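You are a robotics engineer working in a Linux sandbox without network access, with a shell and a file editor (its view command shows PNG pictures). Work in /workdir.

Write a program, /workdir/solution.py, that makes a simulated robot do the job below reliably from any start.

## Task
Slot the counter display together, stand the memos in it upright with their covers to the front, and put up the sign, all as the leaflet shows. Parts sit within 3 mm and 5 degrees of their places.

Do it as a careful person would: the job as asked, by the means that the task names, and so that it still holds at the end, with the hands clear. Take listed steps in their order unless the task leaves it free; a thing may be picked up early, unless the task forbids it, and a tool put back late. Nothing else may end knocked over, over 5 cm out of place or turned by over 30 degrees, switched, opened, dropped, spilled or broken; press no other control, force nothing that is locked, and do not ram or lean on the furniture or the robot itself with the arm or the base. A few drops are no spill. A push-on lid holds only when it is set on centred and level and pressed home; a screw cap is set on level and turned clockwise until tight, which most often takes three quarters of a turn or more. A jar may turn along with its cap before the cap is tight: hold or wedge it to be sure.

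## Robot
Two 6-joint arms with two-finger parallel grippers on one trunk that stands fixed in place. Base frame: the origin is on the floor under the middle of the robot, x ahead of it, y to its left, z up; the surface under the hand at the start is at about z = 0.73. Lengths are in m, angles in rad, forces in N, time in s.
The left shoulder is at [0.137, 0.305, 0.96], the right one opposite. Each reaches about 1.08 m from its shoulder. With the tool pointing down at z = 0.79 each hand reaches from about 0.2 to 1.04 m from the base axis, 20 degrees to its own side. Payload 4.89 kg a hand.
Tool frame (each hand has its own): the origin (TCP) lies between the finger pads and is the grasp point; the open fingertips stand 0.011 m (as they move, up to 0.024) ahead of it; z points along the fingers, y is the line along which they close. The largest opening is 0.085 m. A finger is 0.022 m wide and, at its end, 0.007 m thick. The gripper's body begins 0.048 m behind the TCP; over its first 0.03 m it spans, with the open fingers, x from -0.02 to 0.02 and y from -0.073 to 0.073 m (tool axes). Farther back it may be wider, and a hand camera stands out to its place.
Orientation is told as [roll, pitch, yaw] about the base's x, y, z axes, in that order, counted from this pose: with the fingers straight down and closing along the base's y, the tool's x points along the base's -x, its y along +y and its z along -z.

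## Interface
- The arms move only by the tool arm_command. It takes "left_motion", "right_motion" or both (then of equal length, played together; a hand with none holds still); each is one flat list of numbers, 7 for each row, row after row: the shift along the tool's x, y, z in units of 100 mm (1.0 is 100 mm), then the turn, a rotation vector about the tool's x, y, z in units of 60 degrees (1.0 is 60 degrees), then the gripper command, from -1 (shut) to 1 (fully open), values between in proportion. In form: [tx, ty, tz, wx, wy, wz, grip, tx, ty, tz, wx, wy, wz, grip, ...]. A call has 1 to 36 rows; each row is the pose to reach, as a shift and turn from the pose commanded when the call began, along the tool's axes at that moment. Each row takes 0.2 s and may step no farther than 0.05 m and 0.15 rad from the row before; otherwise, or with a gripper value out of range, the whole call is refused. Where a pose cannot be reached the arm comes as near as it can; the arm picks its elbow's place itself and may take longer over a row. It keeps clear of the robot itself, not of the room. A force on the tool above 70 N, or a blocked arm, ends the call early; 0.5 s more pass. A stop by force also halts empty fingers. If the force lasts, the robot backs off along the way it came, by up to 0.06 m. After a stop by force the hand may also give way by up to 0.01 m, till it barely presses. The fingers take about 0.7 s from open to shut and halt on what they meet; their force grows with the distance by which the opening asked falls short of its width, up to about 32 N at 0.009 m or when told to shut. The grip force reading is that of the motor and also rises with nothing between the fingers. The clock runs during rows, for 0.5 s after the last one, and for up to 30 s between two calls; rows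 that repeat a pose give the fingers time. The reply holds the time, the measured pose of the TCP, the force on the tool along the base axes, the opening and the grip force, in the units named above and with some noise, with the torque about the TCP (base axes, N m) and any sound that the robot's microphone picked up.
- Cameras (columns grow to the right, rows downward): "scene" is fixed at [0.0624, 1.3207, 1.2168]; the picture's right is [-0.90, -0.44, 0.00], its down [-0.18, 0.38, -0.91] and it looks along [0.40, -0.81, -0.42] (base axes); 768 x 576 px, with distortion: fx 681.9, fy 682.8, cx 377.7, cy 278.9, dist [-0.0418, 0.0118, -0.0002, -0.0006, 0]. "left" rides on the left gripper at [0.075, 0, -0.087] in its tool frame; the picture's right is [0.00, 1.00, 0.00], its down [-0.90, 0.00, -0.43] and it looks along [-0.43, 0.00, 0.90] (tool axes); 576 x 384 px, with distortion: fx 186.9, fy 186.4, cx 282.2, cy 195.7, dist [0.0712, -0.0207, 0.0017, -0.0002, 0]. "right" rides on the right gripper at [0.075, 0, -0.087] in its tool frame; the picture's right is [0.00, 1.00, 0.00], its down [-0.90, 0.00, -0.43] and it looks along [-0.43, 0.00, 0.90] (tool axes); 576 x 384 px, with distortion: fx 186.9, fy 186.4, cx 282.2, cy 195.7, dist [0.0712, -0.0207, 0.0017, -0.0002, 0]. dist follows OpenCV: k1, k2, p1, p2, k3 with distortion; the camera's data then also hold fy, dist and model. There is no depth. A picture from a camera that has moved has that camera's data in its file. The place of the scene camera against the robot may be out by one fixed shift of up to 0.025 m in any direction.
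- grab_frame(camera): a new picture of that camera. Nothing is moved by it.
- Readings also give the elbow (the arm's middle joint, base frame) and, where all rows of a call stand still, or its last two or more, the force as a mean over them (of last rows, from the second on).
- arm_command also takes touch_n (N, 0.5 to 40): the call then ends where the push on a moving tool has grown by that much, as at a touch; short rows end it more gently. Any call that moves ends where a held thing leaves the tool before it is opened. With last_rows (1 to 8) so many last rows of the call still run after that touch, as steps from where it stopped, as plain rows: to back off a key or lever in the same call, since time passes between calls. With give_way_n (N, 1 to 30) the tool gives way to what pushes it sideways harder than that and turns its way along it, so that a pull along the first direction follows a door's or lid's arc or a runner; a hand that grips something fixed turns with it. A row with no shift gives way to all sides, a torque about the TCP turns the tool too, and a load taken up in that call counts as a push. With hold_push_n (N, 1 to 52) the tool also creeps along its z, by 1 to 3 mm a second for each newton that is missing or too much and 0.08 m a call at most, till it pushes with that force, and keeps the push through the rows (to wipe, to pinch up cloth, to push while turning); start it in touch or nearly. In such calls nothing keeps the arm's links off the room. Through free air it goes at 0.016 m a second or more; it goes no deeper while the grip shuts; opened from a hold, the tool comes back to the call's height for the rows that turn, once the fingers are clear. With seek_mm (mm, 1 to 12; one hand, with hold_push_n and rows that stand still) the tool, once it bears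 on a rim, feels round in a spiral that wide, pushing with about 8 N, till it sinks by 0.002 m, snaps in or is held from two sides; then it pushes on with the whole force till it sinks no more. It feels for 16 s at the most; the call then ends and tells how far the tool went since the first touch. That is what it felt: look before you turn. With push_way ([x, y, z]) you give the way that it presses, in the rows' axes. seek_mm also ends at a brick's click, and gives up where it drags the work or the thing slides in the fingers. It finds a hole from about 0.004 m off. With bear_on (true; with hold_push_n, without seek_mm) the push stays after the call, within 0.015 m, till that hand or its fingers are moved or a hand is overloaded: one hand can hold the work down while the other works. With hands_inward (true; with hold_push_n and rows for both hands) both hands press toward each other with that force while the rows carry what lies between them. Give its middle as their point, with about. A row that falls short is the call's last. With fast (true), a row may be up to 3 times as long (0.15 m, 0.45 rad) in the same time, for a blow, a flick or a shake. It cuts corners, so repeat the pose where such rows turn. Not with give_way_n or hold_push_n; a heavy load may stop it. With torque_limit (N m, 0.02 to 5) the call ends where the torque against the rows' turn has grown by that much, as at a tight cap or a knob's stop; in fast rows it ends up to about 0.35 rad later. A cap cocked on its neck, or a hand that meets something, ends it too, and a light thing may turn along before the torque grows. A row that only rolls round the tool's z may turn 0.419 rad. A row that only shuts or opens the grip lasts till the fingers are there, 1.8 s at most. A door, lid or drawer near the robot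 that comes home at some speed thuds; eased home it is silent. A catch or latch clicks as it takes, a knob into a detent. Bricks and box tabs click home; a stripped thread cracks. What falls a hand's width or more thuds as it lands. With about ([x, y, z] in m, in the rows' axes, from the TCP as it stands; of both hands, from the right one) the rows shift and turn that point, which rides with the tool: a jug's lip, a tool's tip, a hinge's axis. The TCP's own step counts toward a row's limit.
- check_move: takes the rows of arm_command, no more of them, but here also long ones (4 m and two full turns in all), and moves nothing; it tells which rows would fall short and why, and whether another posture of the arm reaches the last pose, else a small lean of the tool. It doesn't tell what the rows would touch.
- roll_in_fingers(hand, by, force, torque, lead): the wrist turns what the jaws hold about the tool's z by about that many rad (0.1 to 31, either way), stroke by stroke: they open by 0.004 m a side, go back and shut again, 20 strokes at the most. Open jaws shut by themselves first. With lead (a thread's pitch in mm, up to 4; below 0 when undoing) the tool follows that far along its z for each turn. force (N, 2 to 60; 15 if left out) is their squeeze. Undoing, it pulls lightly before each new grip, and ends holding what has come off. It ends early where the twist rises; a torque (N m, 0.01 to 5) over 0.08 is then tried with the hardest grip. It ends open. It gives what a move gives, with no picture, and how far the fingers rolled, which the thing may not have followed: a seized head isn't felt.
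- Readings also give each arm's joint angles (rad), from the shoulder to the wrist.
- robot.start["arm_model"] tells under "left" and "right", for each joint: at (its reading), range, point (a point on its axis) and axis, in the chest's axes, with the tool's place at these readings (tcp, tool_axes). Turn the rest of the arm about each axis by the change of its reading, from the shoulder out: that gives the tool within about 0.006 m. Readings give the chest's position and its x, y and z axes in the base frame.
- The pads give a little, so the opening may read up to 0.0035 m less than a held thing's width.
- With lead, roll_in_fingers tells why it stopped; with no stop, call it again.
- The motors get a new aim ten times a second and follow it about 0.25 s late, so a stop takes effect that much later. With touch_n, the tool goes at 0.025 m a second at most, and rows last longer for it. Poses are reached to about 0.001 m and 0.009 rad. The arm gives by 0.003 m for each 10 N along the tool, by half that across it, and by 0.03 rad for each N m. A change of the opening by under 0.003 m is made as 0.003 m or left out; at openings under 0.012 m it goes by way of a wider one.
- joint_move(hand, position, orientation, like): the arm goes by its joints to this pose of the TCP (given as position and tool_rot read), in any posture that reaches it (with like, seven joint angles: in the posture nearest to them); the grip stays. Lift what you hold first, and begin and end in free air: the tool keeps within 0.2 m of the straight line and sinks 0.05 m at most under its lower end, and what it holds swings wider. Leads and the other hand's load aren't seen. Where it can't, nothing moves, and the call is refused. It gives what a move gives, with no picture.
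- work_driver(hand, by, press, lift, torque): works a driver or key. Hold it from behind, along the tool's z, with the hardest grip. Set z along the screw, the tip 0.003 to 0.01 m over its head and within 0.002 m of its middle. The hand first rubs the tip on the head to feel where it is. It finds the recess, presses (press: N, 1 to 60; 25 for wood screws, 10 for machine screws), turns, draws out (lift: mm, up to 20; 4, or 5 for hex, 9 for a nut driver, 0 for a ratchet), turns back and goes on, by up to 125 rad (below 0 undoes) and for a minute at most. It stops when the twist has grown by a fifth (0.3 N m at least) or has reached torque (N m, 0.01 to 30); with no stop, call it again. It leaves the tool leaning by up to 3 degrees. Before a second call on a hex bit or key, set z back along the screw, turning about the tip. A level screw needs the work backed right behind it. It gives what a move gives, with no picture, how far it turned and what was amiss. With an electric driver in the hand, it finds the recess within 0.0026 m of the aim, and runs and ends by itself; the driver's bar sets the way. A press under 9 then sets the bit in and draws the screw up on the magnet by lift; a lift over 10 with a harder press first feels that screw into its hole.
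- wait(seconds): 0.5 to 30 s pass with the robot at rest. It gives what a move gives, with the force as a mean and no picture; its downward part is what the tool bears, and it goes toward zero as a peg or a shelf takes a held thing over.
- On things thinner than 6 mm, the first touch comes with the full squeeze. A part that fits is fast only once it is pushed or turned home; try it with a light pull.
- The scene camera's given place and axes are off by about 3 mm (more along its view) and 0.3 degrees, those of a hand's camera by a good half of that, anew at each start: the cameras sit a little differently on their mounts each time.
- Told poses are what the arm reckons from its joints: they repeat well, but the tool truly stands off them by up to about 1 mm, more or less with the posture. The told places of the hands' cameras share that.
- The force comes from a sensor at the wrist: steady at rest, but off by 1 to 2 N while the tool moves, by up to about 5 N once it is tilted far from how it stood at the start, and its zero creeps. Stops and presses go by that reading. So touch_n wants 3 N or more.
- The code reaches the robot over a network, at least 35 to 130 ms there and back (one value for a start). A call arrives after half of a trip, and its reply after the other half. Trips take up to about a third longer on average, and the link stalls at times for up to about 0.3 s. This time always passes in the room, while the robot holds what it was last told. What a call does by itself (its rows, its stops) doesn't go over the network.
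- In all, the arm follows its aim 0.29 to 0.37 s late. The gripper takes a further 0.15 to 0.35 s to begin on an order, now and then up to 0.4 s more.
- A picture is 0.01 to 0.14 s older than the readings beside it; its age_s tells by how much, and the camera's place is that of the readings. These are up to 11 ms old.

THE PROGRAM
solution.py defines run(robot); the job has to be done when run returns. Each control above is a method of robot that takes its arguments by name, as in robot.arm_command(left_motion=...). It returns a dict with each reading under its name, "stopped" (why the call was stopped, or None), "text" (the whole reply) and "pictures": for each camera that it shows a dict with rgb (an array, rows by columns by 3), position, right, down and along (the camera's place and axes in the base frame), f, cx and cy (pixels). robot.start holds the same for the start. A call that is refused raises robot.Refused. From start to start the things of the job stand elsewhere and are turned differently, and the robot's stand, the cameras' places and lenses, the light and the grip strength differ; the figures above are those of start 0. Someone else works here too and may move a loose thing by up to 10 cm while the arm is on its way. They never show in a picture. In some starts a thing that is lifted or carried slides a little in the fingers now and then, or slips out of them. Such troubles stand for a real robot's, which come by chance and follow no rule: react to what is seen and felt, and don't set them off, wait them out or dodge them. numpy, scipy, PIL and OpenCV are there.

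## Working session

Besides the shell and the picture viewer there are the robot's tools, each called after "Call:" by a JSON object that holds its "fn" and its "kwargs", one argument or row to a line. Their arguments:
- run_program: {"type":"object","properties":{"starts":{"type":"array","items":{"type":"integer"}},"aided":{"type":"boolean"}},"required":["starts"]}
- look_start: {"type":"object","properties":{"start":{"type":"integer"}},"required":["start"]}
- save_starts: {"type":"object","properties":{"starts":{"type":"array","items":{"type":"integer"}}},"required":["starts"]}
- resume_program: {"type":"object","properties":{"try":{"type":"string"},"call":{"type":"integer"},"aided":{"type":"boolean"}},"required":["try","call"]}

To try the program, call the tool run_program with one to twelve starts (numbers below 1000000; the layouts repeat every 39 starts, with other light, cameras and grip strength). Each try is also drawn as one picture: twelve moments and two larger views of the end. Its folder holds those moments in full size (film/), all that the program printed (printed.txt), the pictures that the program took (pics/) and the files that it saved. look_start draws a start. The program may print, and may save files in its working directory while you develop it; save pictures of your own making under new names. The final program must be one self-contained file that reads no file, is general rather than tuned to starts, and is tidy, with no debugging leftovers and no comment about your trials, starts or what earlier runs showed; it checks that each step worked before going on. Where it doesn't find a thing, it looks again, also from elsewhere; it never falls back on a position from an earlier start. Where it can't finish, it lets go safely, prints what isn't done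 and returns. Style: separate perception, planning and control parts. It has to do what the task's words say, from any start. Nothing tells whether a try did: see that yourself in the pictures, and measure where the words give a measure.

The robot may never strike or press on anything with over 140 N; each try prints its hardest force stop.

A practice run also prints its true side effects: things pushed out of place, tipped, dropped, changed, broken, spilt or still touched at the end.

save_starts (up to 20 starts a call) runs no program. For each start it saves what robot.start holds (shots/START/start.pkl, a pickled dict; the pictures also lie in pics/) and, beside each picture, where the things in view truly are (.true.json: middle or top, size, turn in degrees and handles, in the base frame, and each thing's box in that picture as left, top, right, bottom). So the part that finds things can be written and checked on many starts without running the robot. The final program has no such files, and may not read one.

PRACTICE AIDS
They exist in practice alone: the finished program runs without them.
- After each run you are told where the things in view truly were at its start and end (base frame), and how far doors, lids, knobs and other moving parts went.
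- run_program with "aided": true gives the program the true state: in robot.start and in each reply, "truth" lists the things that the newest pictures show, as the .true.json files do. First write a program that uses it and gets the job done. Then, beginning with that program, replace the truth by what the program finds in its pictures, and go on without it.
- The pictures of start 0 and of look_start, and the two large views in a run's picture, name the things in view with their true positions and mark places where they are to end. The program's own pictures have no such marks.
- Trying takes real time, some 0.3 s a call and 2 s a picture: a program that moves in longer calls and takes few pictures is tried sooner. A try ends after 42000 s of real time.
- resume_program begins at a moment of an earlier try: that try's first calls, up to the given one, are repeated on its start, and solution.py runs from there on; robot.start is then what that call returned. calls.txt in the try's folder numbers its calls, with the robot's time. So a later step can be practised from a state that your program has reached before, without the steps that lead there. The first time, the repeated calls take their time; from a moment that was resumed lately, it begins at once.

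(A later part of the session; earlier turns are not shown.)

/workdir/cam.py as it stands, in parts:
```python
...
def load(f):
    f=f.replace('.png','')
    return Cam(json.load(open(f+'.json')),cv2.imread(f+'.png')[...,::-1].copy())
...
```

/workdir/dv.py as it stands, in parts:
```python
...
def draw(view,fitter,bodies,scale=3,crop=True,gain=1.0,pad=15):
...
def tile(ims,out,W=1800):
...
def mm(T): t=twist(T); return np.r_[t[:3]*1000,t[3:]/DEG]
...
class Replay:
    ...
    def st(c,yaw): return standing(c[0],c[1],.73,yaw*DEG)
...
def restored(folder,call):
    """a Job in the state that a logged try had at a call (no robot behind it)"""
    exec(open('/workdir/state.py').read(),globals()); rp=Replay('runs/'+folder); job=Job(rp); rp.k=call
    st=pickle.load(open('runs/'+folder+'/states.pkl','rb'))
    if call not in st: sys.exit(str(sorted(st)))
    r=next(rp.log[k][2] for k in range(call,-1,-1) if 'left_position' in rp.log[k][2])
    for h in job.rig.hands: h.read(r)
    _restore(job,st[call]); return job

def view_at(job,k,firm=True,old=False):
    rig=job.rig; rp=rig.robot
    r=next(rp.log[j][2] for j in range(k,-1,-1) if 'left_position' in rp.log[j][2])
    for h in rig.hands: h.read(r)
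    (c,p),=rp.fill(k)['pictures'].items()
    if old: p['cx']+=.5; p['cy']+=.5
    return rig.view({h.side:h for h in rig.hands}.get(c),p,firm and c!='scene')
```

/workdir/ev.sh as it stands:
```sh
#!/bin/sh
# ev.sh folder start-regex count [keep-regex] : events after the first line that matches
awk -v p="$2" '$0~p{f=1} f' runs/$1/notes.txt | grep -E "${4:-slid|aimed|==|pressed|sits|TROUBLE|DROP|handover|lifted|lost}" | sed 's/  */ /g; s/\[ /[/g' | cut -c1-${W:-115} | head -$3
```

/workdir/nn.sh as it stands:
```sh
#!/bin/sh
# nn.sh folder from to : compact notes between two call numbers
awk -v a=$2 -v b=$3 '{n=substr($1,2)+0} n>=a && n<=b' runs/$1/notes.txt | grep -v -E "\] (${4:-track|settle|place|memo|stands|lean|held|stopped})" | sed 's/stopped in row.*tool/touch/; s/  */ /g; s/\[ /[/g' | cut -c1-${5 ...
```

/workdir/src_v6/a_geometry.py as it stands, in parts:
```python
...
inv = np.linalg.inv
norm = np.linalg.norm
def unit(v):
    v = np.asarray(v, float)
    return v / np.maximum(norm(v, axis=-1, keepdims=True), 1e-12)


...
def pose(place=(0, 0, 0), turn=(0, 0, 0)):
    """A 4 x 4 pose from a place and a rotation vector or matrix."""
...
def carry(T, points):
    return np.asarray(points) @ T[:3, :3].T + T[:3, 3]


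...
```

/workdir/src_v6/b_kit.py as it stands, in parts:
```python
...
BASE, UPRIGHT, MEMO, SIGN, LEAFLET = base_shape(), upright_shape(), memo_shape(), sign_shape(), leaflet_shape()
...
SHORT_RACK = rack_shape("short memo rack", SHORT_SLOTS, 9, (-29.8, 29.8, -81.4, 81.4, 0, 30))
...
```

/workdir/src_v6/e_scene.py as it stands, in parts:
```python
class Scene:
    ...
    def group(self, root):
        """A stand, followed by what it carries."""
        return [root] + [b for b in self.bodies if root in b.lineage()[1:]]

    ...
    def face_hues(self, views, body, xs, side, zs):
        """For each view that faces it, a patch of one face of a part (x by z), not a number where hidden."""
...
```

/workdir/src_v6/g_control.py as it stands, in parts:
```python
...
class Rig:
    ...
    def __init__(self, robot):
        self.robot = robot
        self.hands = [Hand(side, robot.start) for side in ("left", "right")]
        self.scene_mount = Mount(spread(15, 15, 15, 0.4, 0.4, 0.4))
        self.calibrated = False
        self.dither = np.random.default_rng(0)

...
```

View /workdir/v/a.jpg

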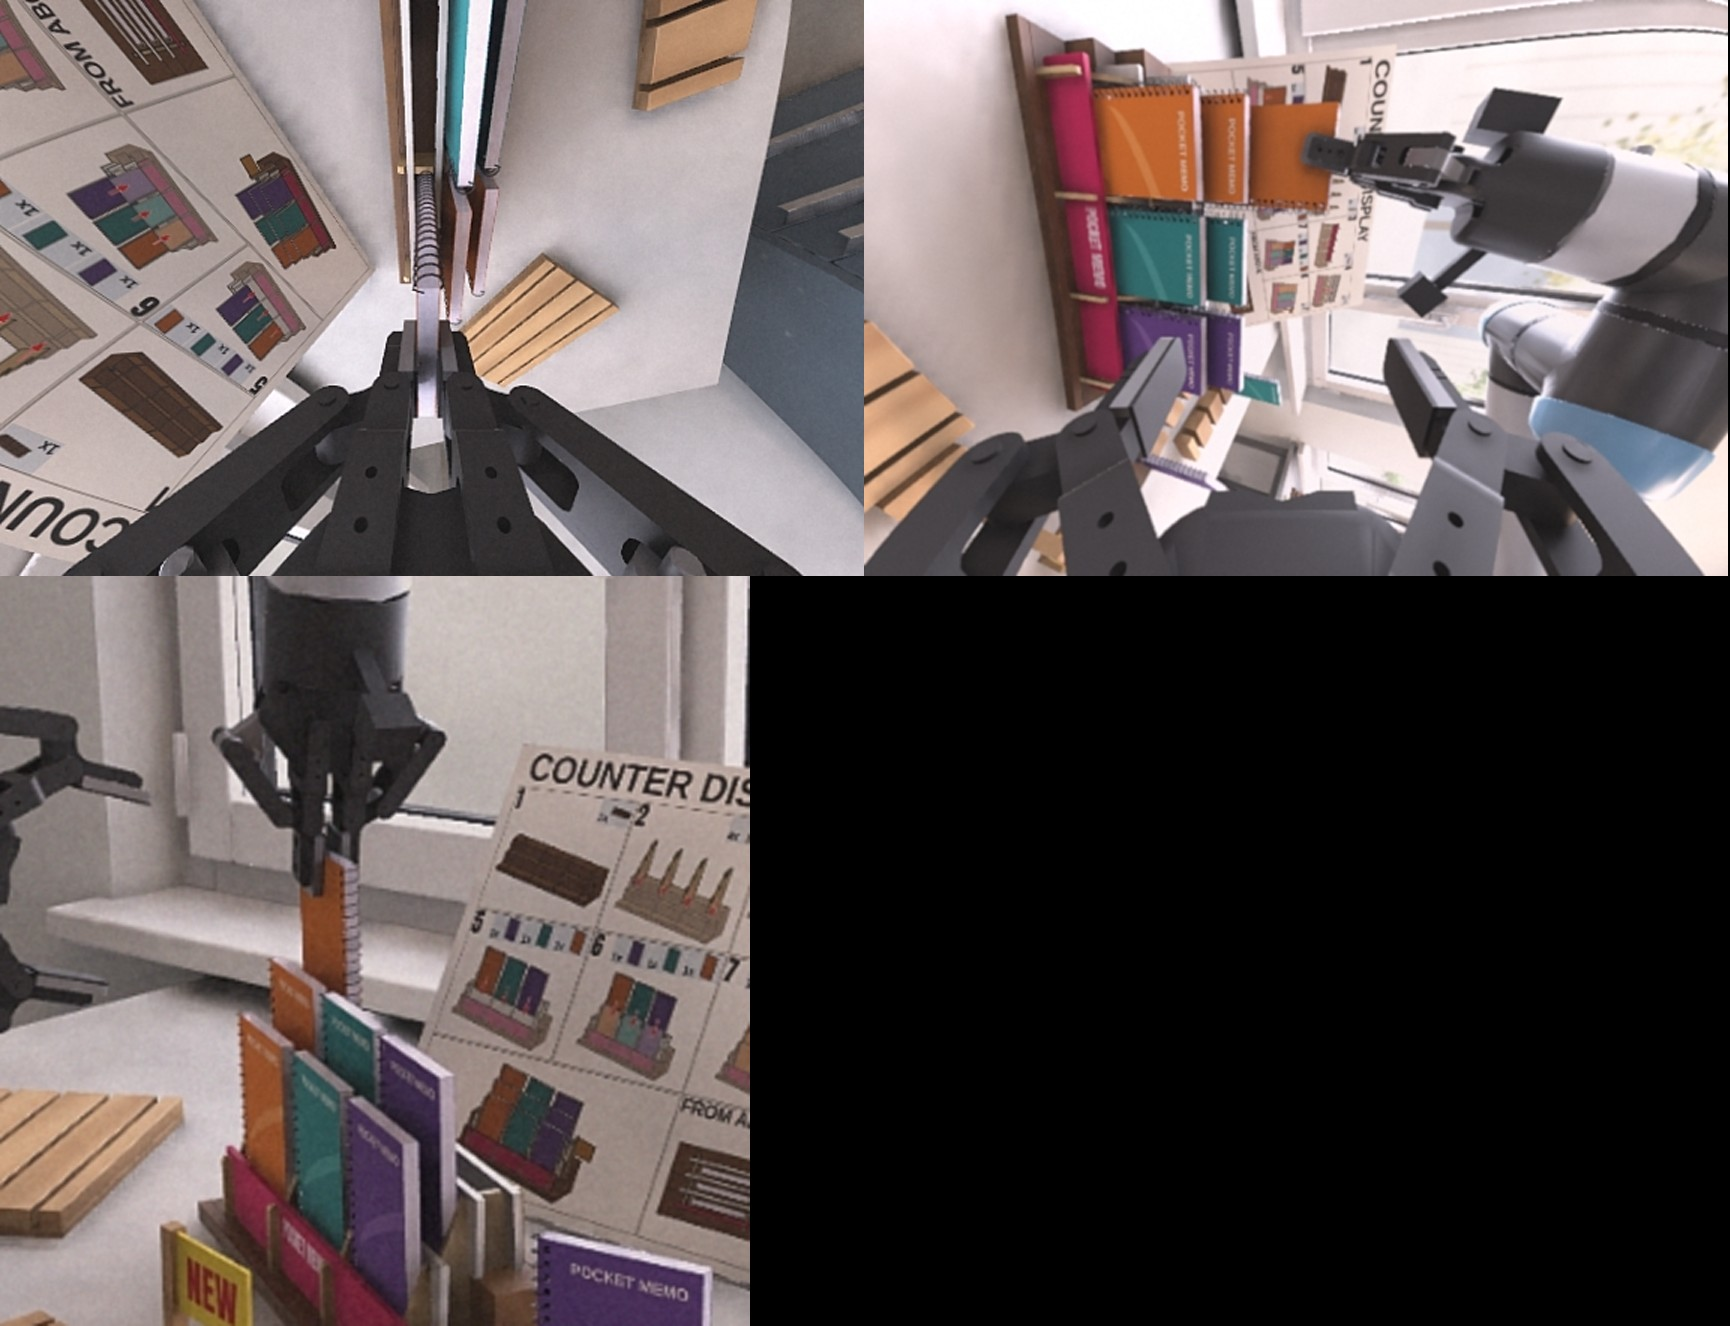

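```bash
cd /workdir && cat t11.py; grep -h -E "\] memo" runs/01[5-7]_start*/notes.txt | sed 's/.*memo//; s/  */ /g' | paste - - | cut -c1-100; ./nn.sh 017_start270 0 50 "place|xx" 160 | head -30
```

```text
"""replay the survey of logged tries with the current sources"""
from dv import *
import dv
for f in sys.argv[1:]:
    out=[]; dv.note=lambda *a: out.append(a) if a[0] in("found","fingers",'mounts','scene camera','memo','lettering','lost') or 'rack' in a[0] or a[0] in('base','leaflet') else None
    rp=Replay('runs/'+f); job=Job(rp)
    try: job.get_up(); job.survey(0)
    except Exception as e: print('EXC',repr(e))
    print(f)
    for a in out:
        if a[0]!='memo': print('  ',*[('%.2f'%x if isinstance(x,float) else x) for x in a])
 208.40 0.62 0.07 0.02	 -69.59 0.47 0.07 0.03
 -58.55 0.47 0.07 0.03	 53.98 0.84 0.07 0.03
 -44.66 0.39 0.06 0.02	 209.01 0.79 0.08 0.02
 57.16 0.80 0.06 0.02	 60.52 0.97 0.08 0.02
 210.72 1.04 0.07 0.01	 213.68 0.76 0.06 0.03
 -67.33 0.53 0.06 0.04	 -60.05 0.48 0.08 0.04
 53.03 0.81 0.08 0.04	 -40.25 0.41 0.08 0.03
 208.97 0.78 0.06 0.04	 57.22 1.01 0.09 0.03
 61.19 1.07 0.08 0.03	 209.77 1.06 0.07 0.02
 207.01 0.72 0.08 0.05	 -79.79 0.45 0.08 0.07
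 -60.99 0.56 0.09 0.05	 51.45 0.82 0.07 0.05
 -18.83 0.41 0.08 0.06	 209.16 0.83 0.09 0.05
 58.73 0.97 0.08 0.04	 59.70 1.00 0.07 0.04
 209.21 1.02 0.05 0.03	 213.37 0.85 0.13 0.03
 -61.23 0.51 0.11 0.05	 -52.79 0.54 0.11 0.05
 55.80 0.86 0.13 0.04	 -51.89 0.42 0.16 0.06
 207.57 0.75 0.14 0.03	 57.67 1.01 0.12 0.04
 58.38 0.86 0.14 0.05	 211.41 0.76 0.13 0.03
 208.49 0.41 0.09 0.05	 -86.41 0.39 0.12 0.05
 -59.77 0.44 0.08 0.04	 47.64 0.72 0.06 0.03
 -28.05 0.36 0.07 0.03	 207.83 0.57 0.05 0.07
 65.80 0.57 0.04 0.04	 61.00 1.06 0.05 0.04
 204.23 0.37 0.04 0.04	 -29.36 0.40 0.03 0.04
 58.17 1.00 0.02 0.04	 -55.46 0.58 0.02 0.04
 -74.71 0.44 0.02 0.04	 207.74 0.69 0.02 0.05
 197.65 0.42 0.01 0.04	 60.66 1.16 0.02 0.05
 63.22 1.08 0.03 0.05	 207.74 0.70 0.05 0.05
 214.94 0.80 0.04 0.04	 -68.87 0.57 0.03 0.06
 -56.52 0.59 0.05 0.05	 55.12 0.80 0.05 0.04
 -48.16 0.39 0.04 0.04	 208.61 0.69 0.05 0.04
 56.18 0.85 0.05 0.04	 54.26 1.00 0.06 0.04
 201.55 0.57 0.04 0.06	 210.51 0.71 0.09 0.05
 -64.67 0.45 0.11 0.05	 -58.08 0.49 0.11 0.06
 56.81 0.89 0.11 0.04	 -59.35 0.59 0.11 0.03
 202.48 0.44 0.02 0.04	 58.61 0.94 0.03 0.06
 58.47 0.57 0.03 0.07	 207.80 0.66 0.04 0.11
 [0.99 1.19 0.78 0.19 1.82]	 [2.07 1.54 0.75 1.05]
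 [1.8 1.85 2.55 2.1 2.26]	 [1.75 1.37 1.81 2.79]
 [2.55 2.21 1.97 1.51 2.59]	 [1.51 1.81 1.12 1.79]
 [1.85 1.18 1.35 1.09 0.57]	 [1.29 1.06 1.04 1.75]
 [1.8 2.05 1.58 0.98 2. ]	 [1.38 1.83 1.46 1.68]
 [-1.7 -1.4 -1.36 -0.98 -0.93]	 [1.7 1.35 1.28 1.8 ]
 [0.91 2.08 2.15 1.92 2.82]	 [1.78 1.88 1.8 2.32]
 [-1.67 -1.27 -1.5 -1.81 -1.44]	 [2.58 2.57 1.75 2.5 ]
 [-1.81 -1.52 -1.37 -1.01 -1.41]	 [-1.87 -2.3 -2.09 -1.8 ]
 [1.63 1.54 1.63 1.26 2.05]	 [0.56 0.73 0.5 1.36]
 [2.38 2.54 2.02 1.57 1.37]	 [1.09 1.57 1.82 1.85]
 [-2.08 -0.77 -1.12 -1.35 -0.64]	 [1.47 0.8 1.2 2.23]
 [1.01 1.15 1.23 1.03 1.73]	 [1.46 0.86 0.67 1.05]
 [1.47 1.57 1.38 1.18 1.05]	 [1.66 2.05 1.83 1.94]
 [-2.37 -1.6 -1.61 -1.21 -1.63]	 [1.51 1.03 0.76 2.15]
 [1.87 2.37 1.99 1.72 2.45]	 [-2.07 -1.49 -1.57 -1.61]
 [2.48 2.6 1.71 1.6 2.5 ]	 [0.77 0.97 0.94 1.58]
 [1.32 1.34 1.73 1.47 2.62]	 [2.09 2.18 1.45 1.78]
 [2.06 1.8 1.53 1.39 2.67]	 [-2.56 -2.49 -2.23 -2.48]
 [1.2 1.13 1.2 0.84 0.87]	 [0.71 0.71 0.32 1.02]
 [-1.44 -0.74 -1.38 -1.13 -1.28]	 [2.67 1.55 1.88 2.52]
 [1.94 2.28 2.08 0.94 2.13]	 [-2.14 -1.36 -1.78 -2.2 ]
 [-2.04 -1.15 -1.31 -1.38 -0.88]	 [-1.95 -1.1 -1.32 -1.28]
 [2.42 2.45 1.83 1.86 2.11]	 [ 0.26 0.18 -0.06 -0.95]
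[0] fingers [1.26 -0.91 1.2 -0.12 0.07 0.01] 0.85 138
[1] fingers [-1.24 0.1 -1.47 0.09 0.08 0.05] 0.93 138
[4] STATE 
[25] track short memo rack 0.71 942 [-0.21 -0.42 -0.22] | 0.69 576 [0.1 -1. -0.1] | 0.74 366 [-0.3 -0.4 0.3]
[30] track long memo rack 0.85 992 [1.1 -0.97 -0.03] | 0.86 531 [0.2 -1.3 0.2] | 0.84 461 [0.2 -1.3 0.2]
[35] track upright rack 0.70 2098 [-0.47 0.03 -0.07] | 0.73 1084 [-0.2 -0.5 0.1] | 0.68 1014 [-0.2 -0.5 0.1]
[40] track base 0.81 1352 [0.34 -1.98 0.44] | 0.84 901 [0. 0.7 -0. ] | 0.75 451 [0. 0.7 -0. ]
[46] track rail rack 0.62 793 [0.74 -1.6 -0.05] | 0.76 966 [0.1 0. 0.2] | 0.59 967 [-0.1 -0. -0. ]
[47] memo [2.42 2.45 1.83 1.86 2.11]
[47] track long memo rack 0.82 1947 [-0.76 0.99 -0.3 ] | 0.83 460 [0.3 -0.4 -0.4] | 0.82 538 [0.3 -0.4 -0.4] | 0.80 450 [0.3 -0.4 -0.4]
[47] memo [0.26 0.18 -0.06 -0.95]
[47] track short memo rack 0.70 1202 [0.16 0.63 0.1 ] | 0.58 514 [-0. -1. 0.1] | 0.77 374 [-0.3 -0.2 0.4] | 0.73 195 [-0.3 -0.2 0.4]
[47] colours [-63.97 -60.58 -39.4 53.62 54.42 56.5 208.59 209.2 210.78]
[47] lettering 0.10 0.02
[47] mounts [0.31 -2.65 0.75 -0.16 0.09 0.06] [-1.21 -0.97 -1.78 0.01 -0.07 -0.03] 0.72 21635
[47] found ra [1022. 143. -16.] 0.64 lo [526. -173. -128.] 0.68 sh [535. -354. -138.] 0.62 up [667. 72. -53.] 0.66 ba [777. -72. -161.] 0.74 le [831. -232. -137
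[49] scene camera [2.6 -4.24 13.73 0.26 0.08 -0.1 ] 0.75 7432
[49] STATE 
[49] base move 12.48 12.48 [0. 0. 0.]
[49] STATE 
[49] == upright 1 left [12.44 -0. 102.64 171.19 -0. 55.62]
```

```bash
cd /workdir && cat > t34.py <<'EOF'
from dv import *
job=restored('017_start270',49); rack=job.scene.stands[SHORT_RACK]; rp=job.rig.robot
ks=[k for k in sorted(rp.index) if 20<=k<=26 and 'scene' not in rp.index[k]]; print(ks)
ims=[]
for k in ks:
    v=view_at(job,k,False); print(k,mm(inv(rack.pose)@v.pose)[:3]); ims.append(draw(v,job.scene.fitter,job.scene.group(rack),scale=4,pad=25))
tile(ims,'v/a.jpg',W=1800)
EOF
python3 t34.py
```

```text
[21, 25]
21 [  67.71 -132.22  324.71]
25 [-19.53 149.25 326.92]
```

View /workdir/v/a.jpg

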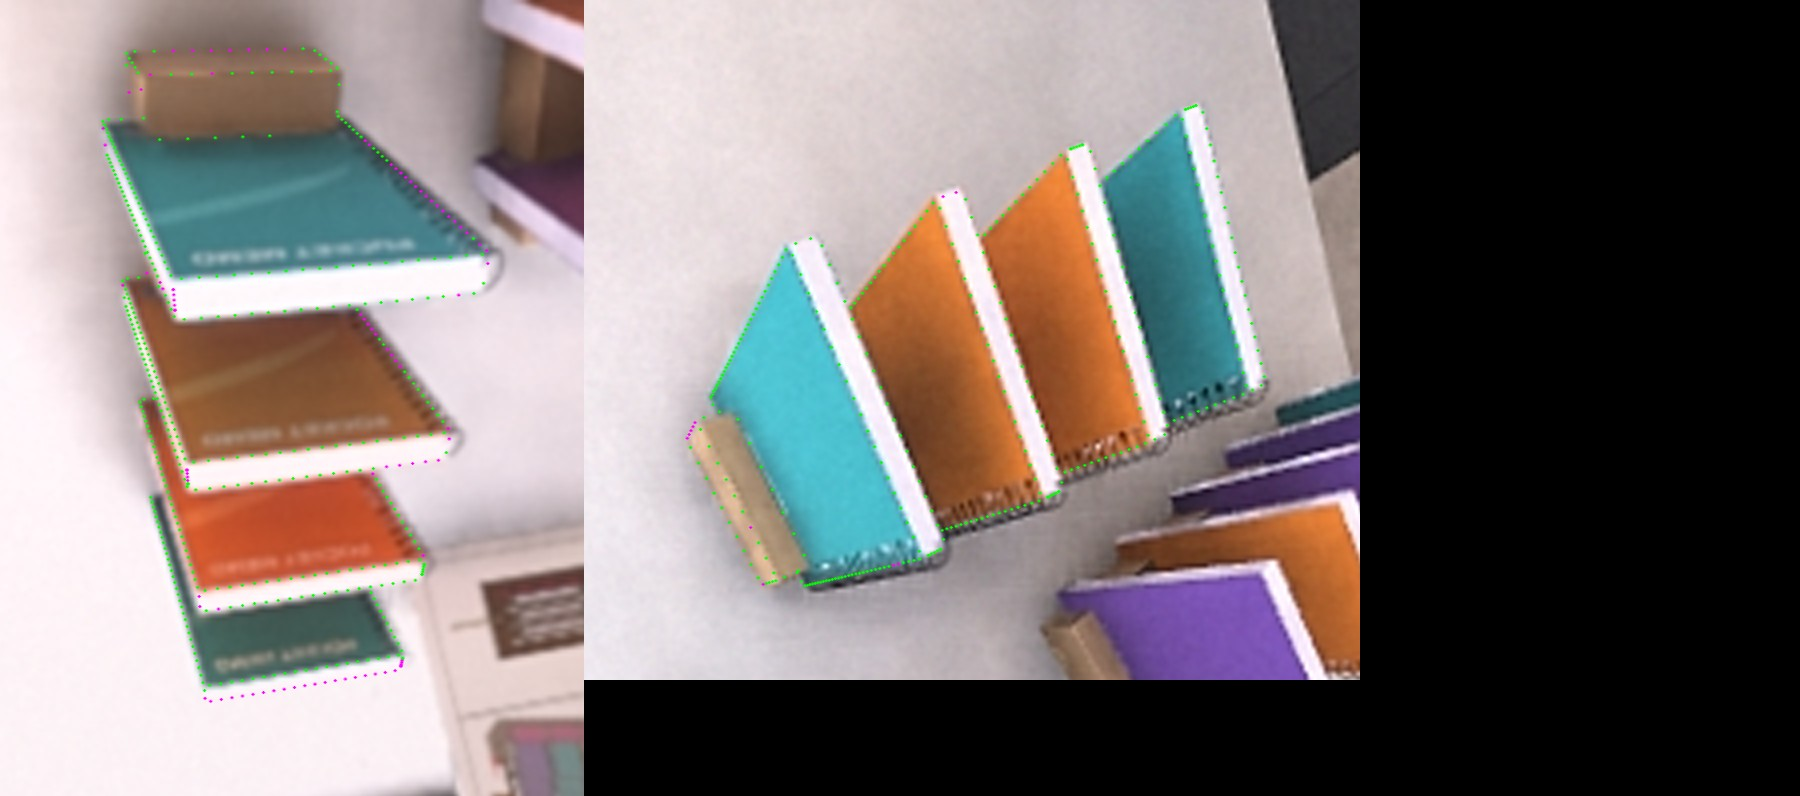

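```bash
cd /workdir && cat > t35.py <<'EOF'
"""dataset of rectified memo faces: survey views and held views"""
from dv import *
import dv; dv.note=lambda *a:None
XS,ZS=np.arange(-46,51,1.),np.arange(0,131,1.)
out=[]
def faces(job,views,memo):
    for v in views:
        for side in (-1,1):
            for p in job.scene.face_hues([v],memo,XS,side,ZS):
                if np.isfinite(p[...,0]).mean()>.05:
                    c=carry(memo.pose,(0,0,.1)); s=v.pose[:3,3]-c
                    yield side,p.astype(np.float16),side*memo.pose[:3,1]@unit(s),v.focal[0]/norm(s)/1000
for f in sorted(glob.glob('runs/01[67]_start*')):
    name=f[5:]; st=pickle.load(open(f+'/states.pkl','rb')); ks=sorted(st)
    if len(ks)<3: continue
    k1=next(k for k in ks if st[k]['calibrated']); job=restored(name,k1); rp=job.rig.robot; job.rig.calibrated=False
    first=min(int(l[1:l.index(']')]) for l in open(f+'/notes.txt') if '] place' in l or '] track' in l)
    last=max(int(l[1:l.index(']')]) for l in open(f+'/notes.txt') if '] place' in l and int(l[1:l.index(']')])<k1)
    calls=[k for k in sorted(rp.index) if last<k<=k1]
    views=[view_at(job,k,False) for k in calls]
    for m in job.scene.bodies:
        if m.shape is MEMO:
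            if name=='017_start270' and m.parent.shape is SHORT_RACK and abs(mm(m.local)[5])>90: m.local=m.local@pose((.005,0,0),(0,0,np.pi))
            for k,v in zip(calls,views):
                out+=[(name,job.scene.bodies.index(m),m.colour,k,'scene' in rp.index[k])+x for x in faces(job,[v],m)]
    print(name,len(out),flush=True)
pickle.dump(out,open('memo_faces.pkl','wb'))
EOF
timeout 570 python3 t35.py | tail -3
```

```text
017_start266 1441
017_start268 1535
017_start270 1626
```

```bash
cd /workdir && cat > t36.py <<'EOF'
import pickle,numpy as np,cv2
from dv import tile
D=pickle.load(open('memo_faces.pkl','rb')); rng=np.random.default_rng(1); ims=[]
for side in (-1,1):
    P=np.array([d[6] for d in D if d[5]==side],np.float32)
    P=P-np.nanmedian(P[:,26:66,88:106].reshape(len(P),-1,3),1)[:,None,None]
    for A in (np.nanmean(P[...,0],0)*200+100, np.nanmean(abs(P[:,:,2:,0]-P[:,:,:-2,0]),0)*1000):
        ims.append(cv2.resize(cv2.cvtColor(np.nan_to_num(A).clip(0,255).astype(np.uint8).T[::-1],cv2.COLOR_GRAY2BGR),None,fx=4,fy=4,interpolation=cv2.INTER_NEAREST))
for k in rng.choice(len(D),48):
    d=D[k]; A=d[6][...,0].astype(np.float32); A=A-np.nanmedian(A); im=cv2.resize(cv2.cvtColor(np.nan_to_num(A*150+110).clip(0,255).astype(np.uint8).T[::-1][:60],cv2.COLOR_GRAY2BGR),None,fx=2,fy=2)
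    cv2.putText(im,'%d %.1f %.1f'%(d[5],d[7],d[8]),(2,115),0,.4,(0,0,255),1); ims.append(im)
tile(ims,'v/a.jpg',W=1560)
EOF
python3 t36.py 2>/dev/null
```

```text
(no output)
```

View /workdir/v/a.jpg

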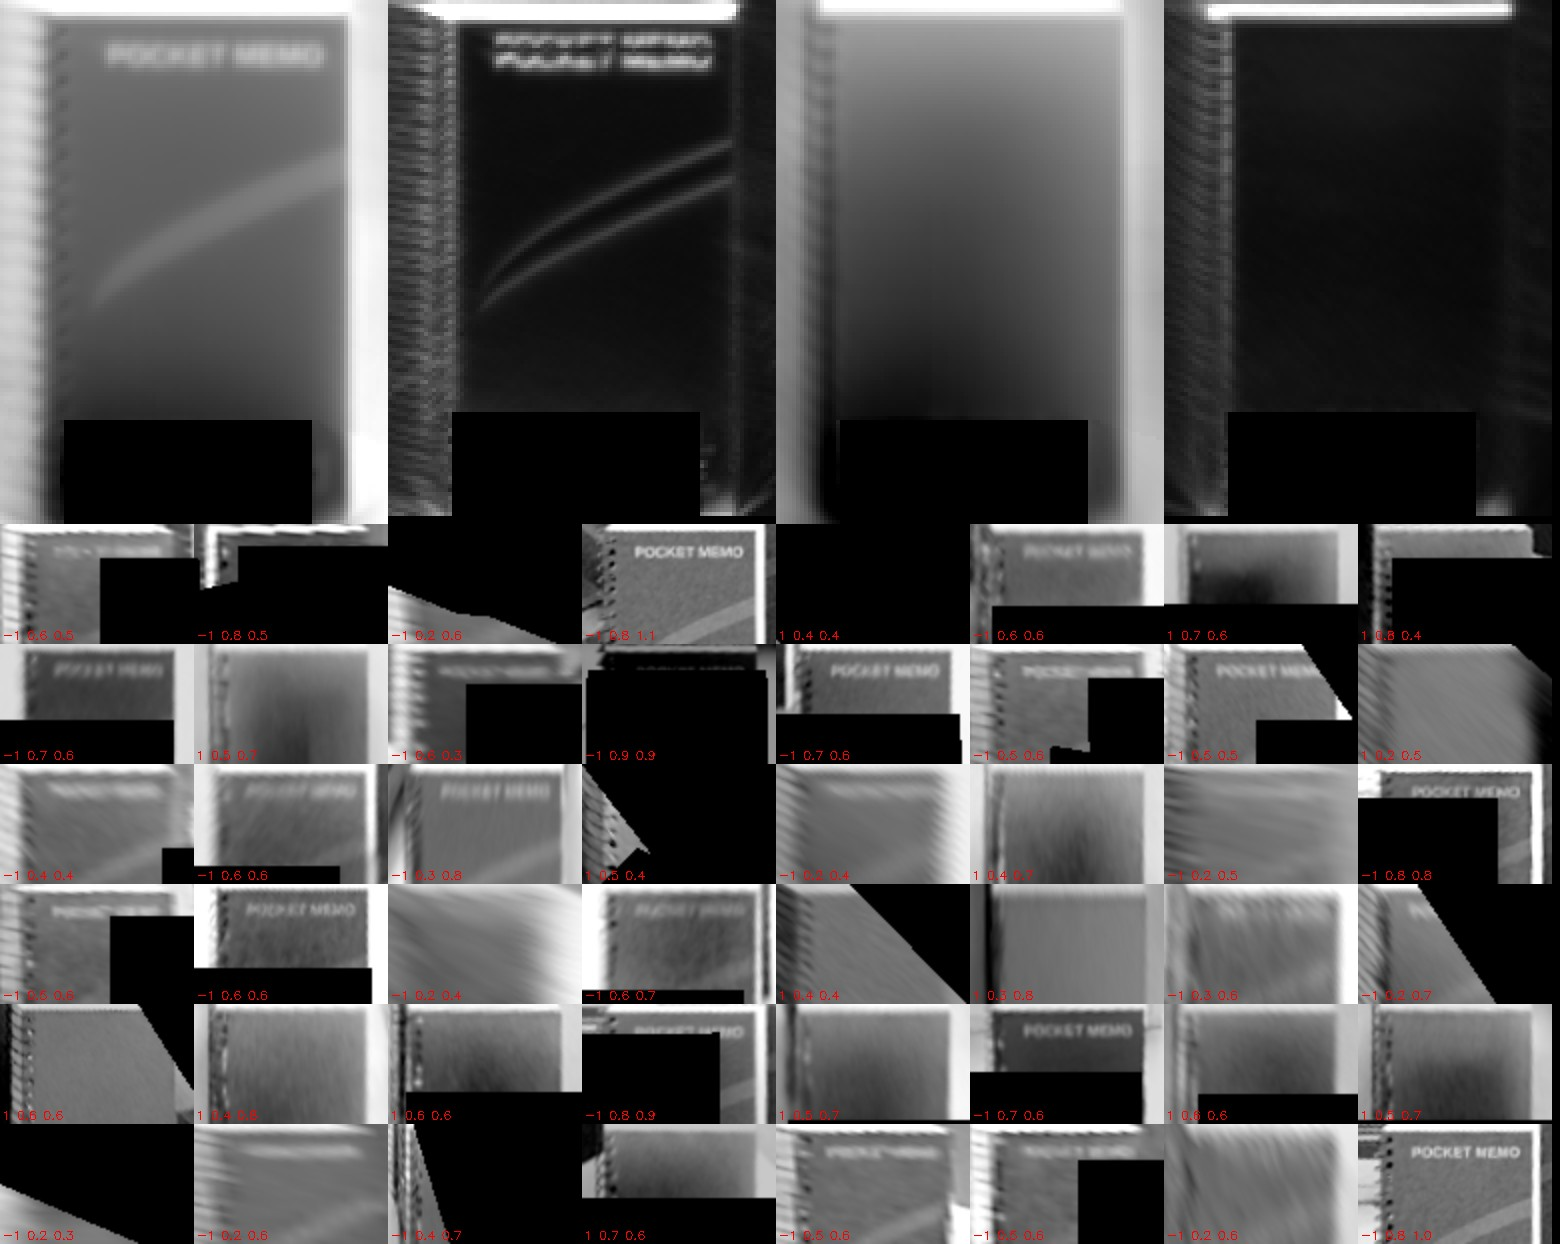

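```bash
cd /workdir && cat > t37.py <<'EOF'
import pickle,numpy as np,warnings,collections
warnings.simplefilter('ignore'); np.set_printoptions(precision=2,suppress=True,linewidth=170)
D=pickle.load(open('memo_faces.pkl','rb'))
def L(p,z,xs=range(-18,25,3)): return p[[x+46 for x in xs],z,0].astype(float)
cues={'ridge':lambda p:L(p,116)-(L(p,110)+L(p,122))/2,'ridge5':lambda p:L(p,116)-(L(p,111)+L(p,121))/2,'min':lambda p:L(p,116)-np.maximum(L(p,111),L(p,121)),
 'low':lambda p:L(p,116)-2*L(p,110)+L(p,104),
 'ripple':lambda p:abs(np.diff(p[[x+46 for x in range(-24,25,3)],112:118,0].astype(float).mean(1),2))}
for name,cue in cues.items():
  for power in (0,2,4):
    G=collections.defaultdict(lambda:{-1:[],1:[]})
    for run,i,col,k,scene,side,p,facing,res in D:
        c=cue(p); c=c[np.isfinite(c)]
        if len(c)>3: G[run,i][side].append((np.mean(c),len(c)*(facing*res)**power))
    def avg(l): return np.average([a for a,w in l],weights=[w for a,w in l]) if l else np.nan
    F=np.array([[avg(g[-1]),avg(g[1])] for g in G.values()]); d=F[:,0]-F[:,1]
    print(name,power,'nan',np.isnan(F).sum(0),'front',np.nanpercentile(F[:,0],[0,2,10,50]),'back',np.nanpercentile(F[:,1],[50,90,98,100]),'diff',np.nanpercentile(d,[0,1,3,10,50]))
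EOF
python3 t37.py
```

```text
ridge 0 nan [0 5] front [0.1  0.12 0.16 0.23] back [-0.    0.01  0.03  0.09] diff [0.11 0.11 0.12 0.16 0.23]
ridge 2 nan [0 5] front [0.09 0.15 0.18 0.25] back [-0.    0.01  0.03  0.09] diff [0.09 0.12 0.16 0.19 0.26]
ridge 4 nan [0 5] front [0.06 0.15 0.18 0.26] back [-0.    0.01  0.03  0.09] diff [0.06 0.12 0.16 0.18 0.26]
ridge5 0 nan [0 5] front [0.09 0.11 0.14 0.21] back [-0.    0.01  0.02  0.08] diff [0.1  0.1  0.11 0.14 0.21]
ridge5 2 nan [0 5] front [0.09 0.11 0.16 0.22] back [-0.    0.01  0.02  0.08] diff [0.09 0.1  0.13 0.16 0.23]
ridge5 4 nan [0 5] front [0.06 0.11 0.16 0.23] back [-0.    0.01  0.02  0.08] diff [0.06 0.1  0.14 0.16 0.23]
min 0 nan [0 5] front [-0.05  0.04  0.08  0.15] back [-0.06 -0.01 -0.    0.  ] diff [-0.03  0.08  0.1   0.12  0.21]
min 2 nan [0 5] front [-0.05  0.05  0.09  0.17] back [-0.07 -0.01 -0.    0.  ] diff [-0.03  0.08  0.1   0.14  0.23]
min 4 nan [0 5] front [-0.05  0.04  0.08  0.17] back [-0.07 -0.01  0.    0.  ] diff [-0.03  0.08  0.09  0.14  0.23]
low 0 nan [0 5] front [0.1  0.14 0.17 0.25] back [0.   0.02 0.03 0.24] diff [0.01 0.1  0.12 0.18 0.25]
low 2 nan [0 5] front [0.09 0.14 0.21 0.27] back [0.   0.02 0.04 0.24] diff [0.08 0.1  0.15 0.2  0.28]
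low 4 nan [0 5] front [0.06 0.14 0.21 0.28] back [0.   0.02 0.04 0.24] diff [0.05 0.11 0.15 0.2  0.28]
ripple 0 nan [0 5] front [0.02 0.02 0.04 0.08] back [0.01 0.02 0.03 0.04] diff [-0.02 -0.    0.01  0.02  0.06]
ripple 2 nan [0 5] front [0.03 0.04 0.06 0.09] back [0.01 0.03 0.03 0.04] diff [-0.    0.02  0.03  0.04  0.08]
ripple 4 nan [0 5] front [0.04 0.05 0.06 0.1 ] back [0.02 0.03 0.03 0.05] diff [0.01 0.02 0.03 0.04 0.09]
```

```bash
cd /workdir && grep -E "aimed|TROUBLE|settle" runs/017_start270/notes.txt | tail -16 | sed 's/  */ /g' | cut -c1-130; echo; W=170 ./ev.sh 017_start266 "== rail 1" 22 "slid|aimed|==|pressed|sits|TROUBLE|DROP|handover|lifted|lost|watcher"; python3 -c "
import pickle; print(sorted(pickle.load(open('runs/017_start266/states.pkl','rb'))))"; grep -h "lettering" runs/01[5-7]*/notes.txt | awk '{printf "%s/%s ",$3,$4}'
```

```text
[1163] aimed (0, 1) [-0.4 0.3 -0.57 0.06 0.11 -0.32]
[1172] TROUBLE orange memo of row 3 the part does not go in
[1187] settle 2 1.27
[1187] aimed (0, 0) [-0.51 -1.05 0.18 -0.07 0.07 0.13]
[1191] TROUBLE clearing away the part does not go back into its rack
[1208] settle 3 0.47
[1208] aimed (0, 0) [-0.28 0.22 0.45 0.15 0.3 0.13]
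[1212] TROUBLE clearing away the part does not go back into its rack
[1226] settle 0 0.85
[1226] aimed (0, 1) [-0.51 0.61 0.28 0.18 0.19 0.04]
[1230] TROUBLE clearing away the part does not go back into its rack
[1244] settle 0 0.21
[1244] aimed (0, -1) [ 0.05 -0.1 -0.13 -0.2 -0.14 0.1 ]
[1248] TROUBLE clearing away the part does not go back into its rack
[1262] settle 0 0.73
[1262] aimed (1, 0) [-0.44 -0.11 -0.85 0.18 0.15 -0.36]

[292] == rail 1 left [-4.61 0. 46.35 171.19 -0. 55.62]
[303] lifted [0.2 -0.9 -1. ] 0.62 328 0.26 325
[304] watcher [42.85 -242.67 147.53]
[313] aimed (0, 0) [-0.17 -0. 0.34 0.28 -0.24 -0.14]
[317] slid 28.00 [0.63 0.96 28.33 0.39 -2.46 -0.27] [-0.4 0.6 0.7] 5.17
[322] sits rail 0.67 [-0.64 0.93 28.35] 34.68 [0.65 -2.5 -0.36]
[327] pressed right 14 at 88.00 felt 12.10 [-0.3 -0.6 2.2]
[328] watcher [-105.16 -150.07 203.85]
[332] sits rail 0.64 [0.86 0.71 16.36] 24.10 [2.51 3.03 -0.23]
[332] TROUBLE rail 1 there is no free way for the arm
[337] sits rail 0.69 [0.71 0.8 16.3 ] 23.68 [2.88 2.87 -0.35]
[337] TROUBLE rail 1 there is no free way for the arm
[342] sits rail 0.69 [0.72 0.81 16.35] 23.68 [2.89 2.85 -0.39]
[345] pressed right 14 at -71.13 felt 15.90 [1.3 1.3 3.8]
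[349] sits rail 0.67 [0.39 1.1 14.92] 18.47 [3.2 1.35 -0.27]
[352] pressed right 14 at -71.13 felt 14.83 [2.6 0. 3.5]
[356] sits rail 0.63 [0.4 1.16 12.31] 19.12 [2.61 2.65 -0.23]
[360] pressed right 14 at -82.13 felt 15.29 [1.4 0.5 4.2]
[364] sits rail 0.64 [0.62 1.25 11.64] 18.58 [2.69 2.7 -0.23]
[364] TROUBLE rail 1 there is no free way for the arm
[369] sits rail 0.67 [0.52 1.25 11.59] 19.04 [2.85 2.9 -0.32]
[369] TROUBLE rail 1 there is no free way for the arm
[4, 48, 63, 107, 154, 198, 241, 292, 332, 337, 364, 369, 374, 379, 384, 389, 394, 399]
0.3338293/0.05260797 0.334075/0.03126562 0.3397306/0.3406558 0.3187697/0.059622906 0.33059675/0.040754844 0.36305982/0.15170862 0.26711565/0.05853367 0.3272679/0.051544853 0.12/0.02 0.07/0.01 0.06/0.02 0.07/0.03 0.07/0.03 0.07/0.02 0.08/0.01 0.07/0.01 0.10/0.02 0.07/0.01 0.09/0.04 0.09/0.01 0.11/0.03 0.09/0.03 0.08/0.02 0.08/0.01 0.09/0.01 0.10/0.02 0.09/0.02 0.11/0.04 0.09/0.02 0.12/0.02 0.06/0.02 0.10/0.02 
```

View /workdir/runs/017_start266/film.png

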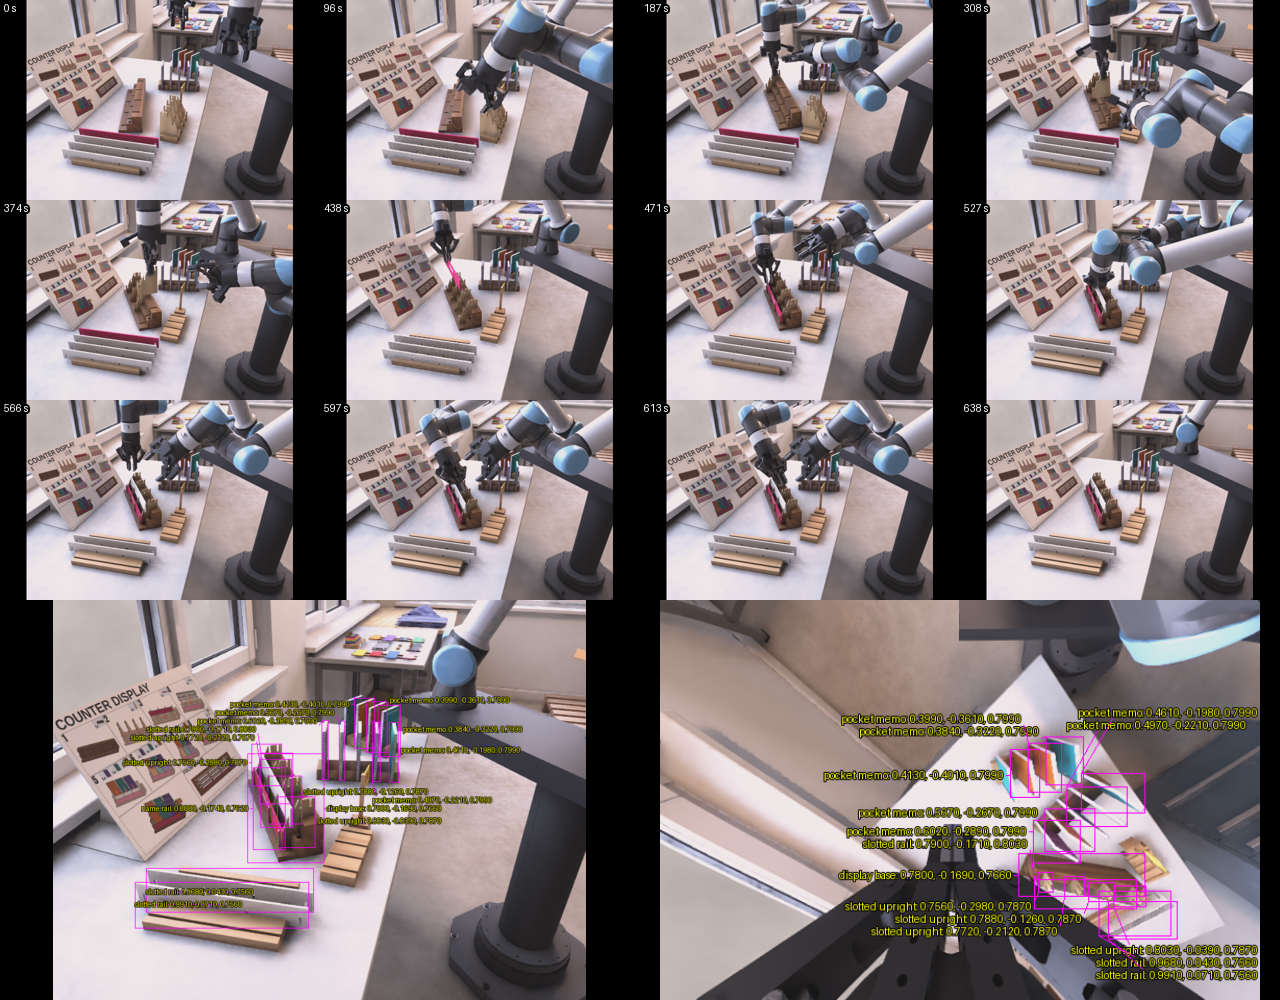

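```bash
cd /workdir && W=140 ./ev.sh 017_start241 "== rail 2" 26 "slid|aimed|==|pressed|sits|TROUBLE|DROP|handover|lost"; echo; W=170 ./ev.sh 017_start251 "== rail 3" 16 "slid|aimed|==|pressed|sits|TROUBLE|DROP|handover|lost|locate"; echo;  W=140 ./ev.sh 017_start249 "== rail 1" 8 "stopped|lifted|==|TROUBLE|gripped"; echo; grep -B4 "TROUBLE" runs/017_start235/notes.txt | cut -c1-200;  grep -B9 "TROUBLE upright" runs/017_start251/notes.txt | cut -c1-160
```

```text
[321] == rail 2 left [-27.83 0. 45.25 164.44 -0. 73.21]
[340] aimed (0, 0) [-0.45 0.31 1.4 0.44 0.09 -0.08]
[343] slid 28.00 [-0.86 0.03 30.62 0.27 -0.28 0.18] [1.1 0.6 4.9] 1.18
[346] slid 14.00 [-1.3 0.1 19.38 -0.04 -0.1 0.1 ] [1.8 0.6 12. ] 0.79
[349] slid 14.00 [-1.19 0.08 19.41 0.33 -0.12 0.11] [-1.1 2.6 18.8] 2.94
[353] sits rail 0.78 [-1.28 -0.25 19.41] 19.70 [1.4 -0.09 0.08]
[356] pressed left 14 at 11.37 felt 19.63 [-0.1 1. 2. ]
[361] sits rail 0.72 [-1.36 -0.18 19.75] 19.93 [1.21 0.05 -0.02]
[364] pressed left 14 at -10.63 felt 19.53 [0.6 0.9 2.8]
[368] sits rail 0.72 [-1.49 -0.2 19.67] 19.85 [1.16 0.05 -0.02]
[371] pressed left 14 at -10.63 felt 19.53 [0. 0.5 2. ]
[375] sits rail 0.72 [-1.45 -0.22 19.65] 19.83 [1.33 0.05 -0.03]
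[378] pressed left 18 at -10.63 felt 19.43 [0. 0.9 1.6]
[382] sits rail 0.72 [-1.47 -0.23 19.7 ] 19.88 [1.15 0.05 -0.03]
[386] pressed left 18 at -10.63 felt 19.43 [0.3 0.1 1.6]
[390] sits rail 0.72 [-1.46 -0.19 19.64] 19.82 [1.22 0.05 -0.02]
[394] pressed left 22 at -10.63 felt 19.23 [0. 0.2 4.3]
[398] sits rail 0.72 [-1.49 -0.18 19.66] 19.86 [1.31 0.06 -0.04]
[402] pressed left 26 at -10.63 felt 19.43 [0.7 1.1 3.8]
[406] sits rail 0.72 [-1.5 -0.23 19.68] 19.86 [1.31 0.05 -0.03]
[409] pressed left 30 at -10.63 felt 19.53 [0. -0.5 3.7]
[413] sits rail 0.72 [-1.53 -0.2 19.66] 19.85 [1.22 0.05 -0.03]
[413] TROUBLE rail 2 the part does not sit in its place
[415] == rail 2 right [0. 0. 47.85 0. 180. 0. ]
[441] aimed (0, -1) [0.27 -0.32 0.19 -0.5 0.07 -0.18]
[445] slid 28.00 [-0.6 -1.32 27.91 -0.56 0.14 -0.09] [-0.7 0.8 1. ] 0.58

[409] == rail 3 left [-26.82 0. 50.82 176.07 -0. 37.42]
[429] locate rail 0.80 0.76 [0.06 0.27 0.57 -0.46 0.06 0.22] 0.76/72 0.81/230 0.00/0
[433] locate rail 0.77 0.73 [-0.6 -0.36 0.44 -0.14 0.01 -0.08] 0.81/68 0.76/230 0.00/0
[433] TROUBLE rail 3 the part cannot be brought to its seat as it is held
[434] handover [735.62 -76.69 1028.14 143.65 -83.56 31.25] [110. -0. 47.85 180. -0. 0. ]
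[440] locate rail 0.77 0.73 [-1.65 -1.5 -0.74 -0.11 -0.15 0.02] 0.75/103 0.78/178
[453] locate rail 0.69 0.65 [0.74 -0.09 -0.13 0.03 0.08 0.05] 0.81/35 0.85/230 0.52/232
[457] locate rail 0.68 0.64 [0.02 0.01 -0.14 -0.01 -0.02 0.03] 0.82/34 0.75/228 0.58/231
[465] aimed (0, -1) [-0.16 -0.6 -1.29 0.01 -0.12 0.22]
[469] locate rail 0.70 0.69 [-0.14 -0.05 0.12 -0.06 0.12 0.03] 0.83/35 0.73/219 0.66/217
[469] slid 28.00 [0.12 -1.21 29.72 -0.11 0.13 0.17] [1.6 0.4 3.6] 0.47
[473] locate rail 0.51 0.65 [-0.87 -0.03 2.64 -0.06 1.49 0.03] 0.81/33 0.72/206 0.63/142
[473] slid 12.00 [-0.55 -0.68 16.07 -0.09 2.07 0.08] [-0.9 0.1 3.2] 6.45
[478] locate rail 0.74 0.70 0.27 0.64 0.42 0.65 [0.04 0.07 -0. 0.16 0.01 0.03] 0.89/85 0.74/223 0.65/176
[478] sits rail 0.74 [0.38 -0.17 16.03] 21.24 [0.19 2.07 0.19]
[482] pressed right 14 at -88.00 felt 14.58 [1.4 0.1 1.7]

[321] == rail 1 left [-4.16 0. 46.65 0. 148. 0. ]
[331] gripped 3.90 [0. -1.2 -0.3] [0.06 -0.28 -0.33 0.15 -0.09 -0.03]
[333] lifted [0.4 -1.1 -1.5] 0.66 343 0.19 366
[336] TROUBLE rail 1 the part holds fast in the rail rack
[338] == rail 1 left [-4.16 0. 46.65 173.03 -0. 49.61]
[346] gripped 3.90 [0.1 -1. 0.3] [1.01 -0.07 -1.07 0.18 -0.09 0.16]
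[348] lifted [0.4 -1. -1.5] 0.74 332 0.68 337
[380] == rail 2 left [-69.68 0. 46.93 174.65 -0. 43.55]

[313] track base 0.71 1191 [ 0.79 -0.1  -0.01] | 0.70 559 [ 0.2 -0.2  0.7] | 0.71 632 [-0.2 -0.2 -1.7] | 0.00 0 [0. 0. 0.]
[313] stands 0.06/114 0.82/304 0.83/204 0.72/779 0.71/1191 0.36/171
[320] place rail rack 0.52/0.68(967,237,-49) 0.38/0.63(934,276,-49) 0.36/0.53(910,304,-49) 0.28/0.47(994,260,-50) 0.33/0.47(1008,188,-50) 0.23/0.44(981,276,-50)
[320] track rail rack 0.62 659 [-0.15 -0.41  0.06] | 0.03 302 [0.3 0.4 0.1] | 0.64 673 [ 0.2 -0.5  0.3] | 0.72 617 [-0.6 -0.   0.6]
[320] TROUBLE rail 1 the rail rack was hard to see
[116] lean [ 0.24 -0.21  0.01  1.15  0.02 -0.21]
[118] settle 0 0.65
[119] gripped 4.10 [1.1 0.2 1.1] [ 0.09  0.38  0.25  0.23 -0.13 -0.02]
[121] lifted [ 0.5 -0.1  0.1] 0.72 658 0.61 662
[122] watcher [-16.71 246.9  199.2 ]
[127] track base 0.78 2633 [ 1.4  -1.02  0.01] | 0.77 946 [ 0.3 -0.1  0.6] | 0.74 823 [-0.3 -1.7  0.4] | 0.83 864 [ 1.3 -0.4 -0.4]
[127] stands 0.76/449 0.39/1199 0.23/542 0.51/1414 0.78/2633 0.48/269
[134] place short memo rack 0.57/0.77(480,-321,-130) 0.41/0.64(512,-349,-131) 0.43/0.60(449,-294,-131) 0.31/0.56(482,-319,-139) 0.29/0.52(470,-325,-118) 0.27/0.
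[134] track short memo rack 0.80 1539 [-0.13 -0.02  0.24] | 0.88 523 [1.3 0.  0.6] | 0.73 397 [ 1.2 -0.   0.6] | 0.78 619 [ 0.6 -0.2  0.8]
[134] TROUBLE upright 2 the short memo rack was hard to see
```

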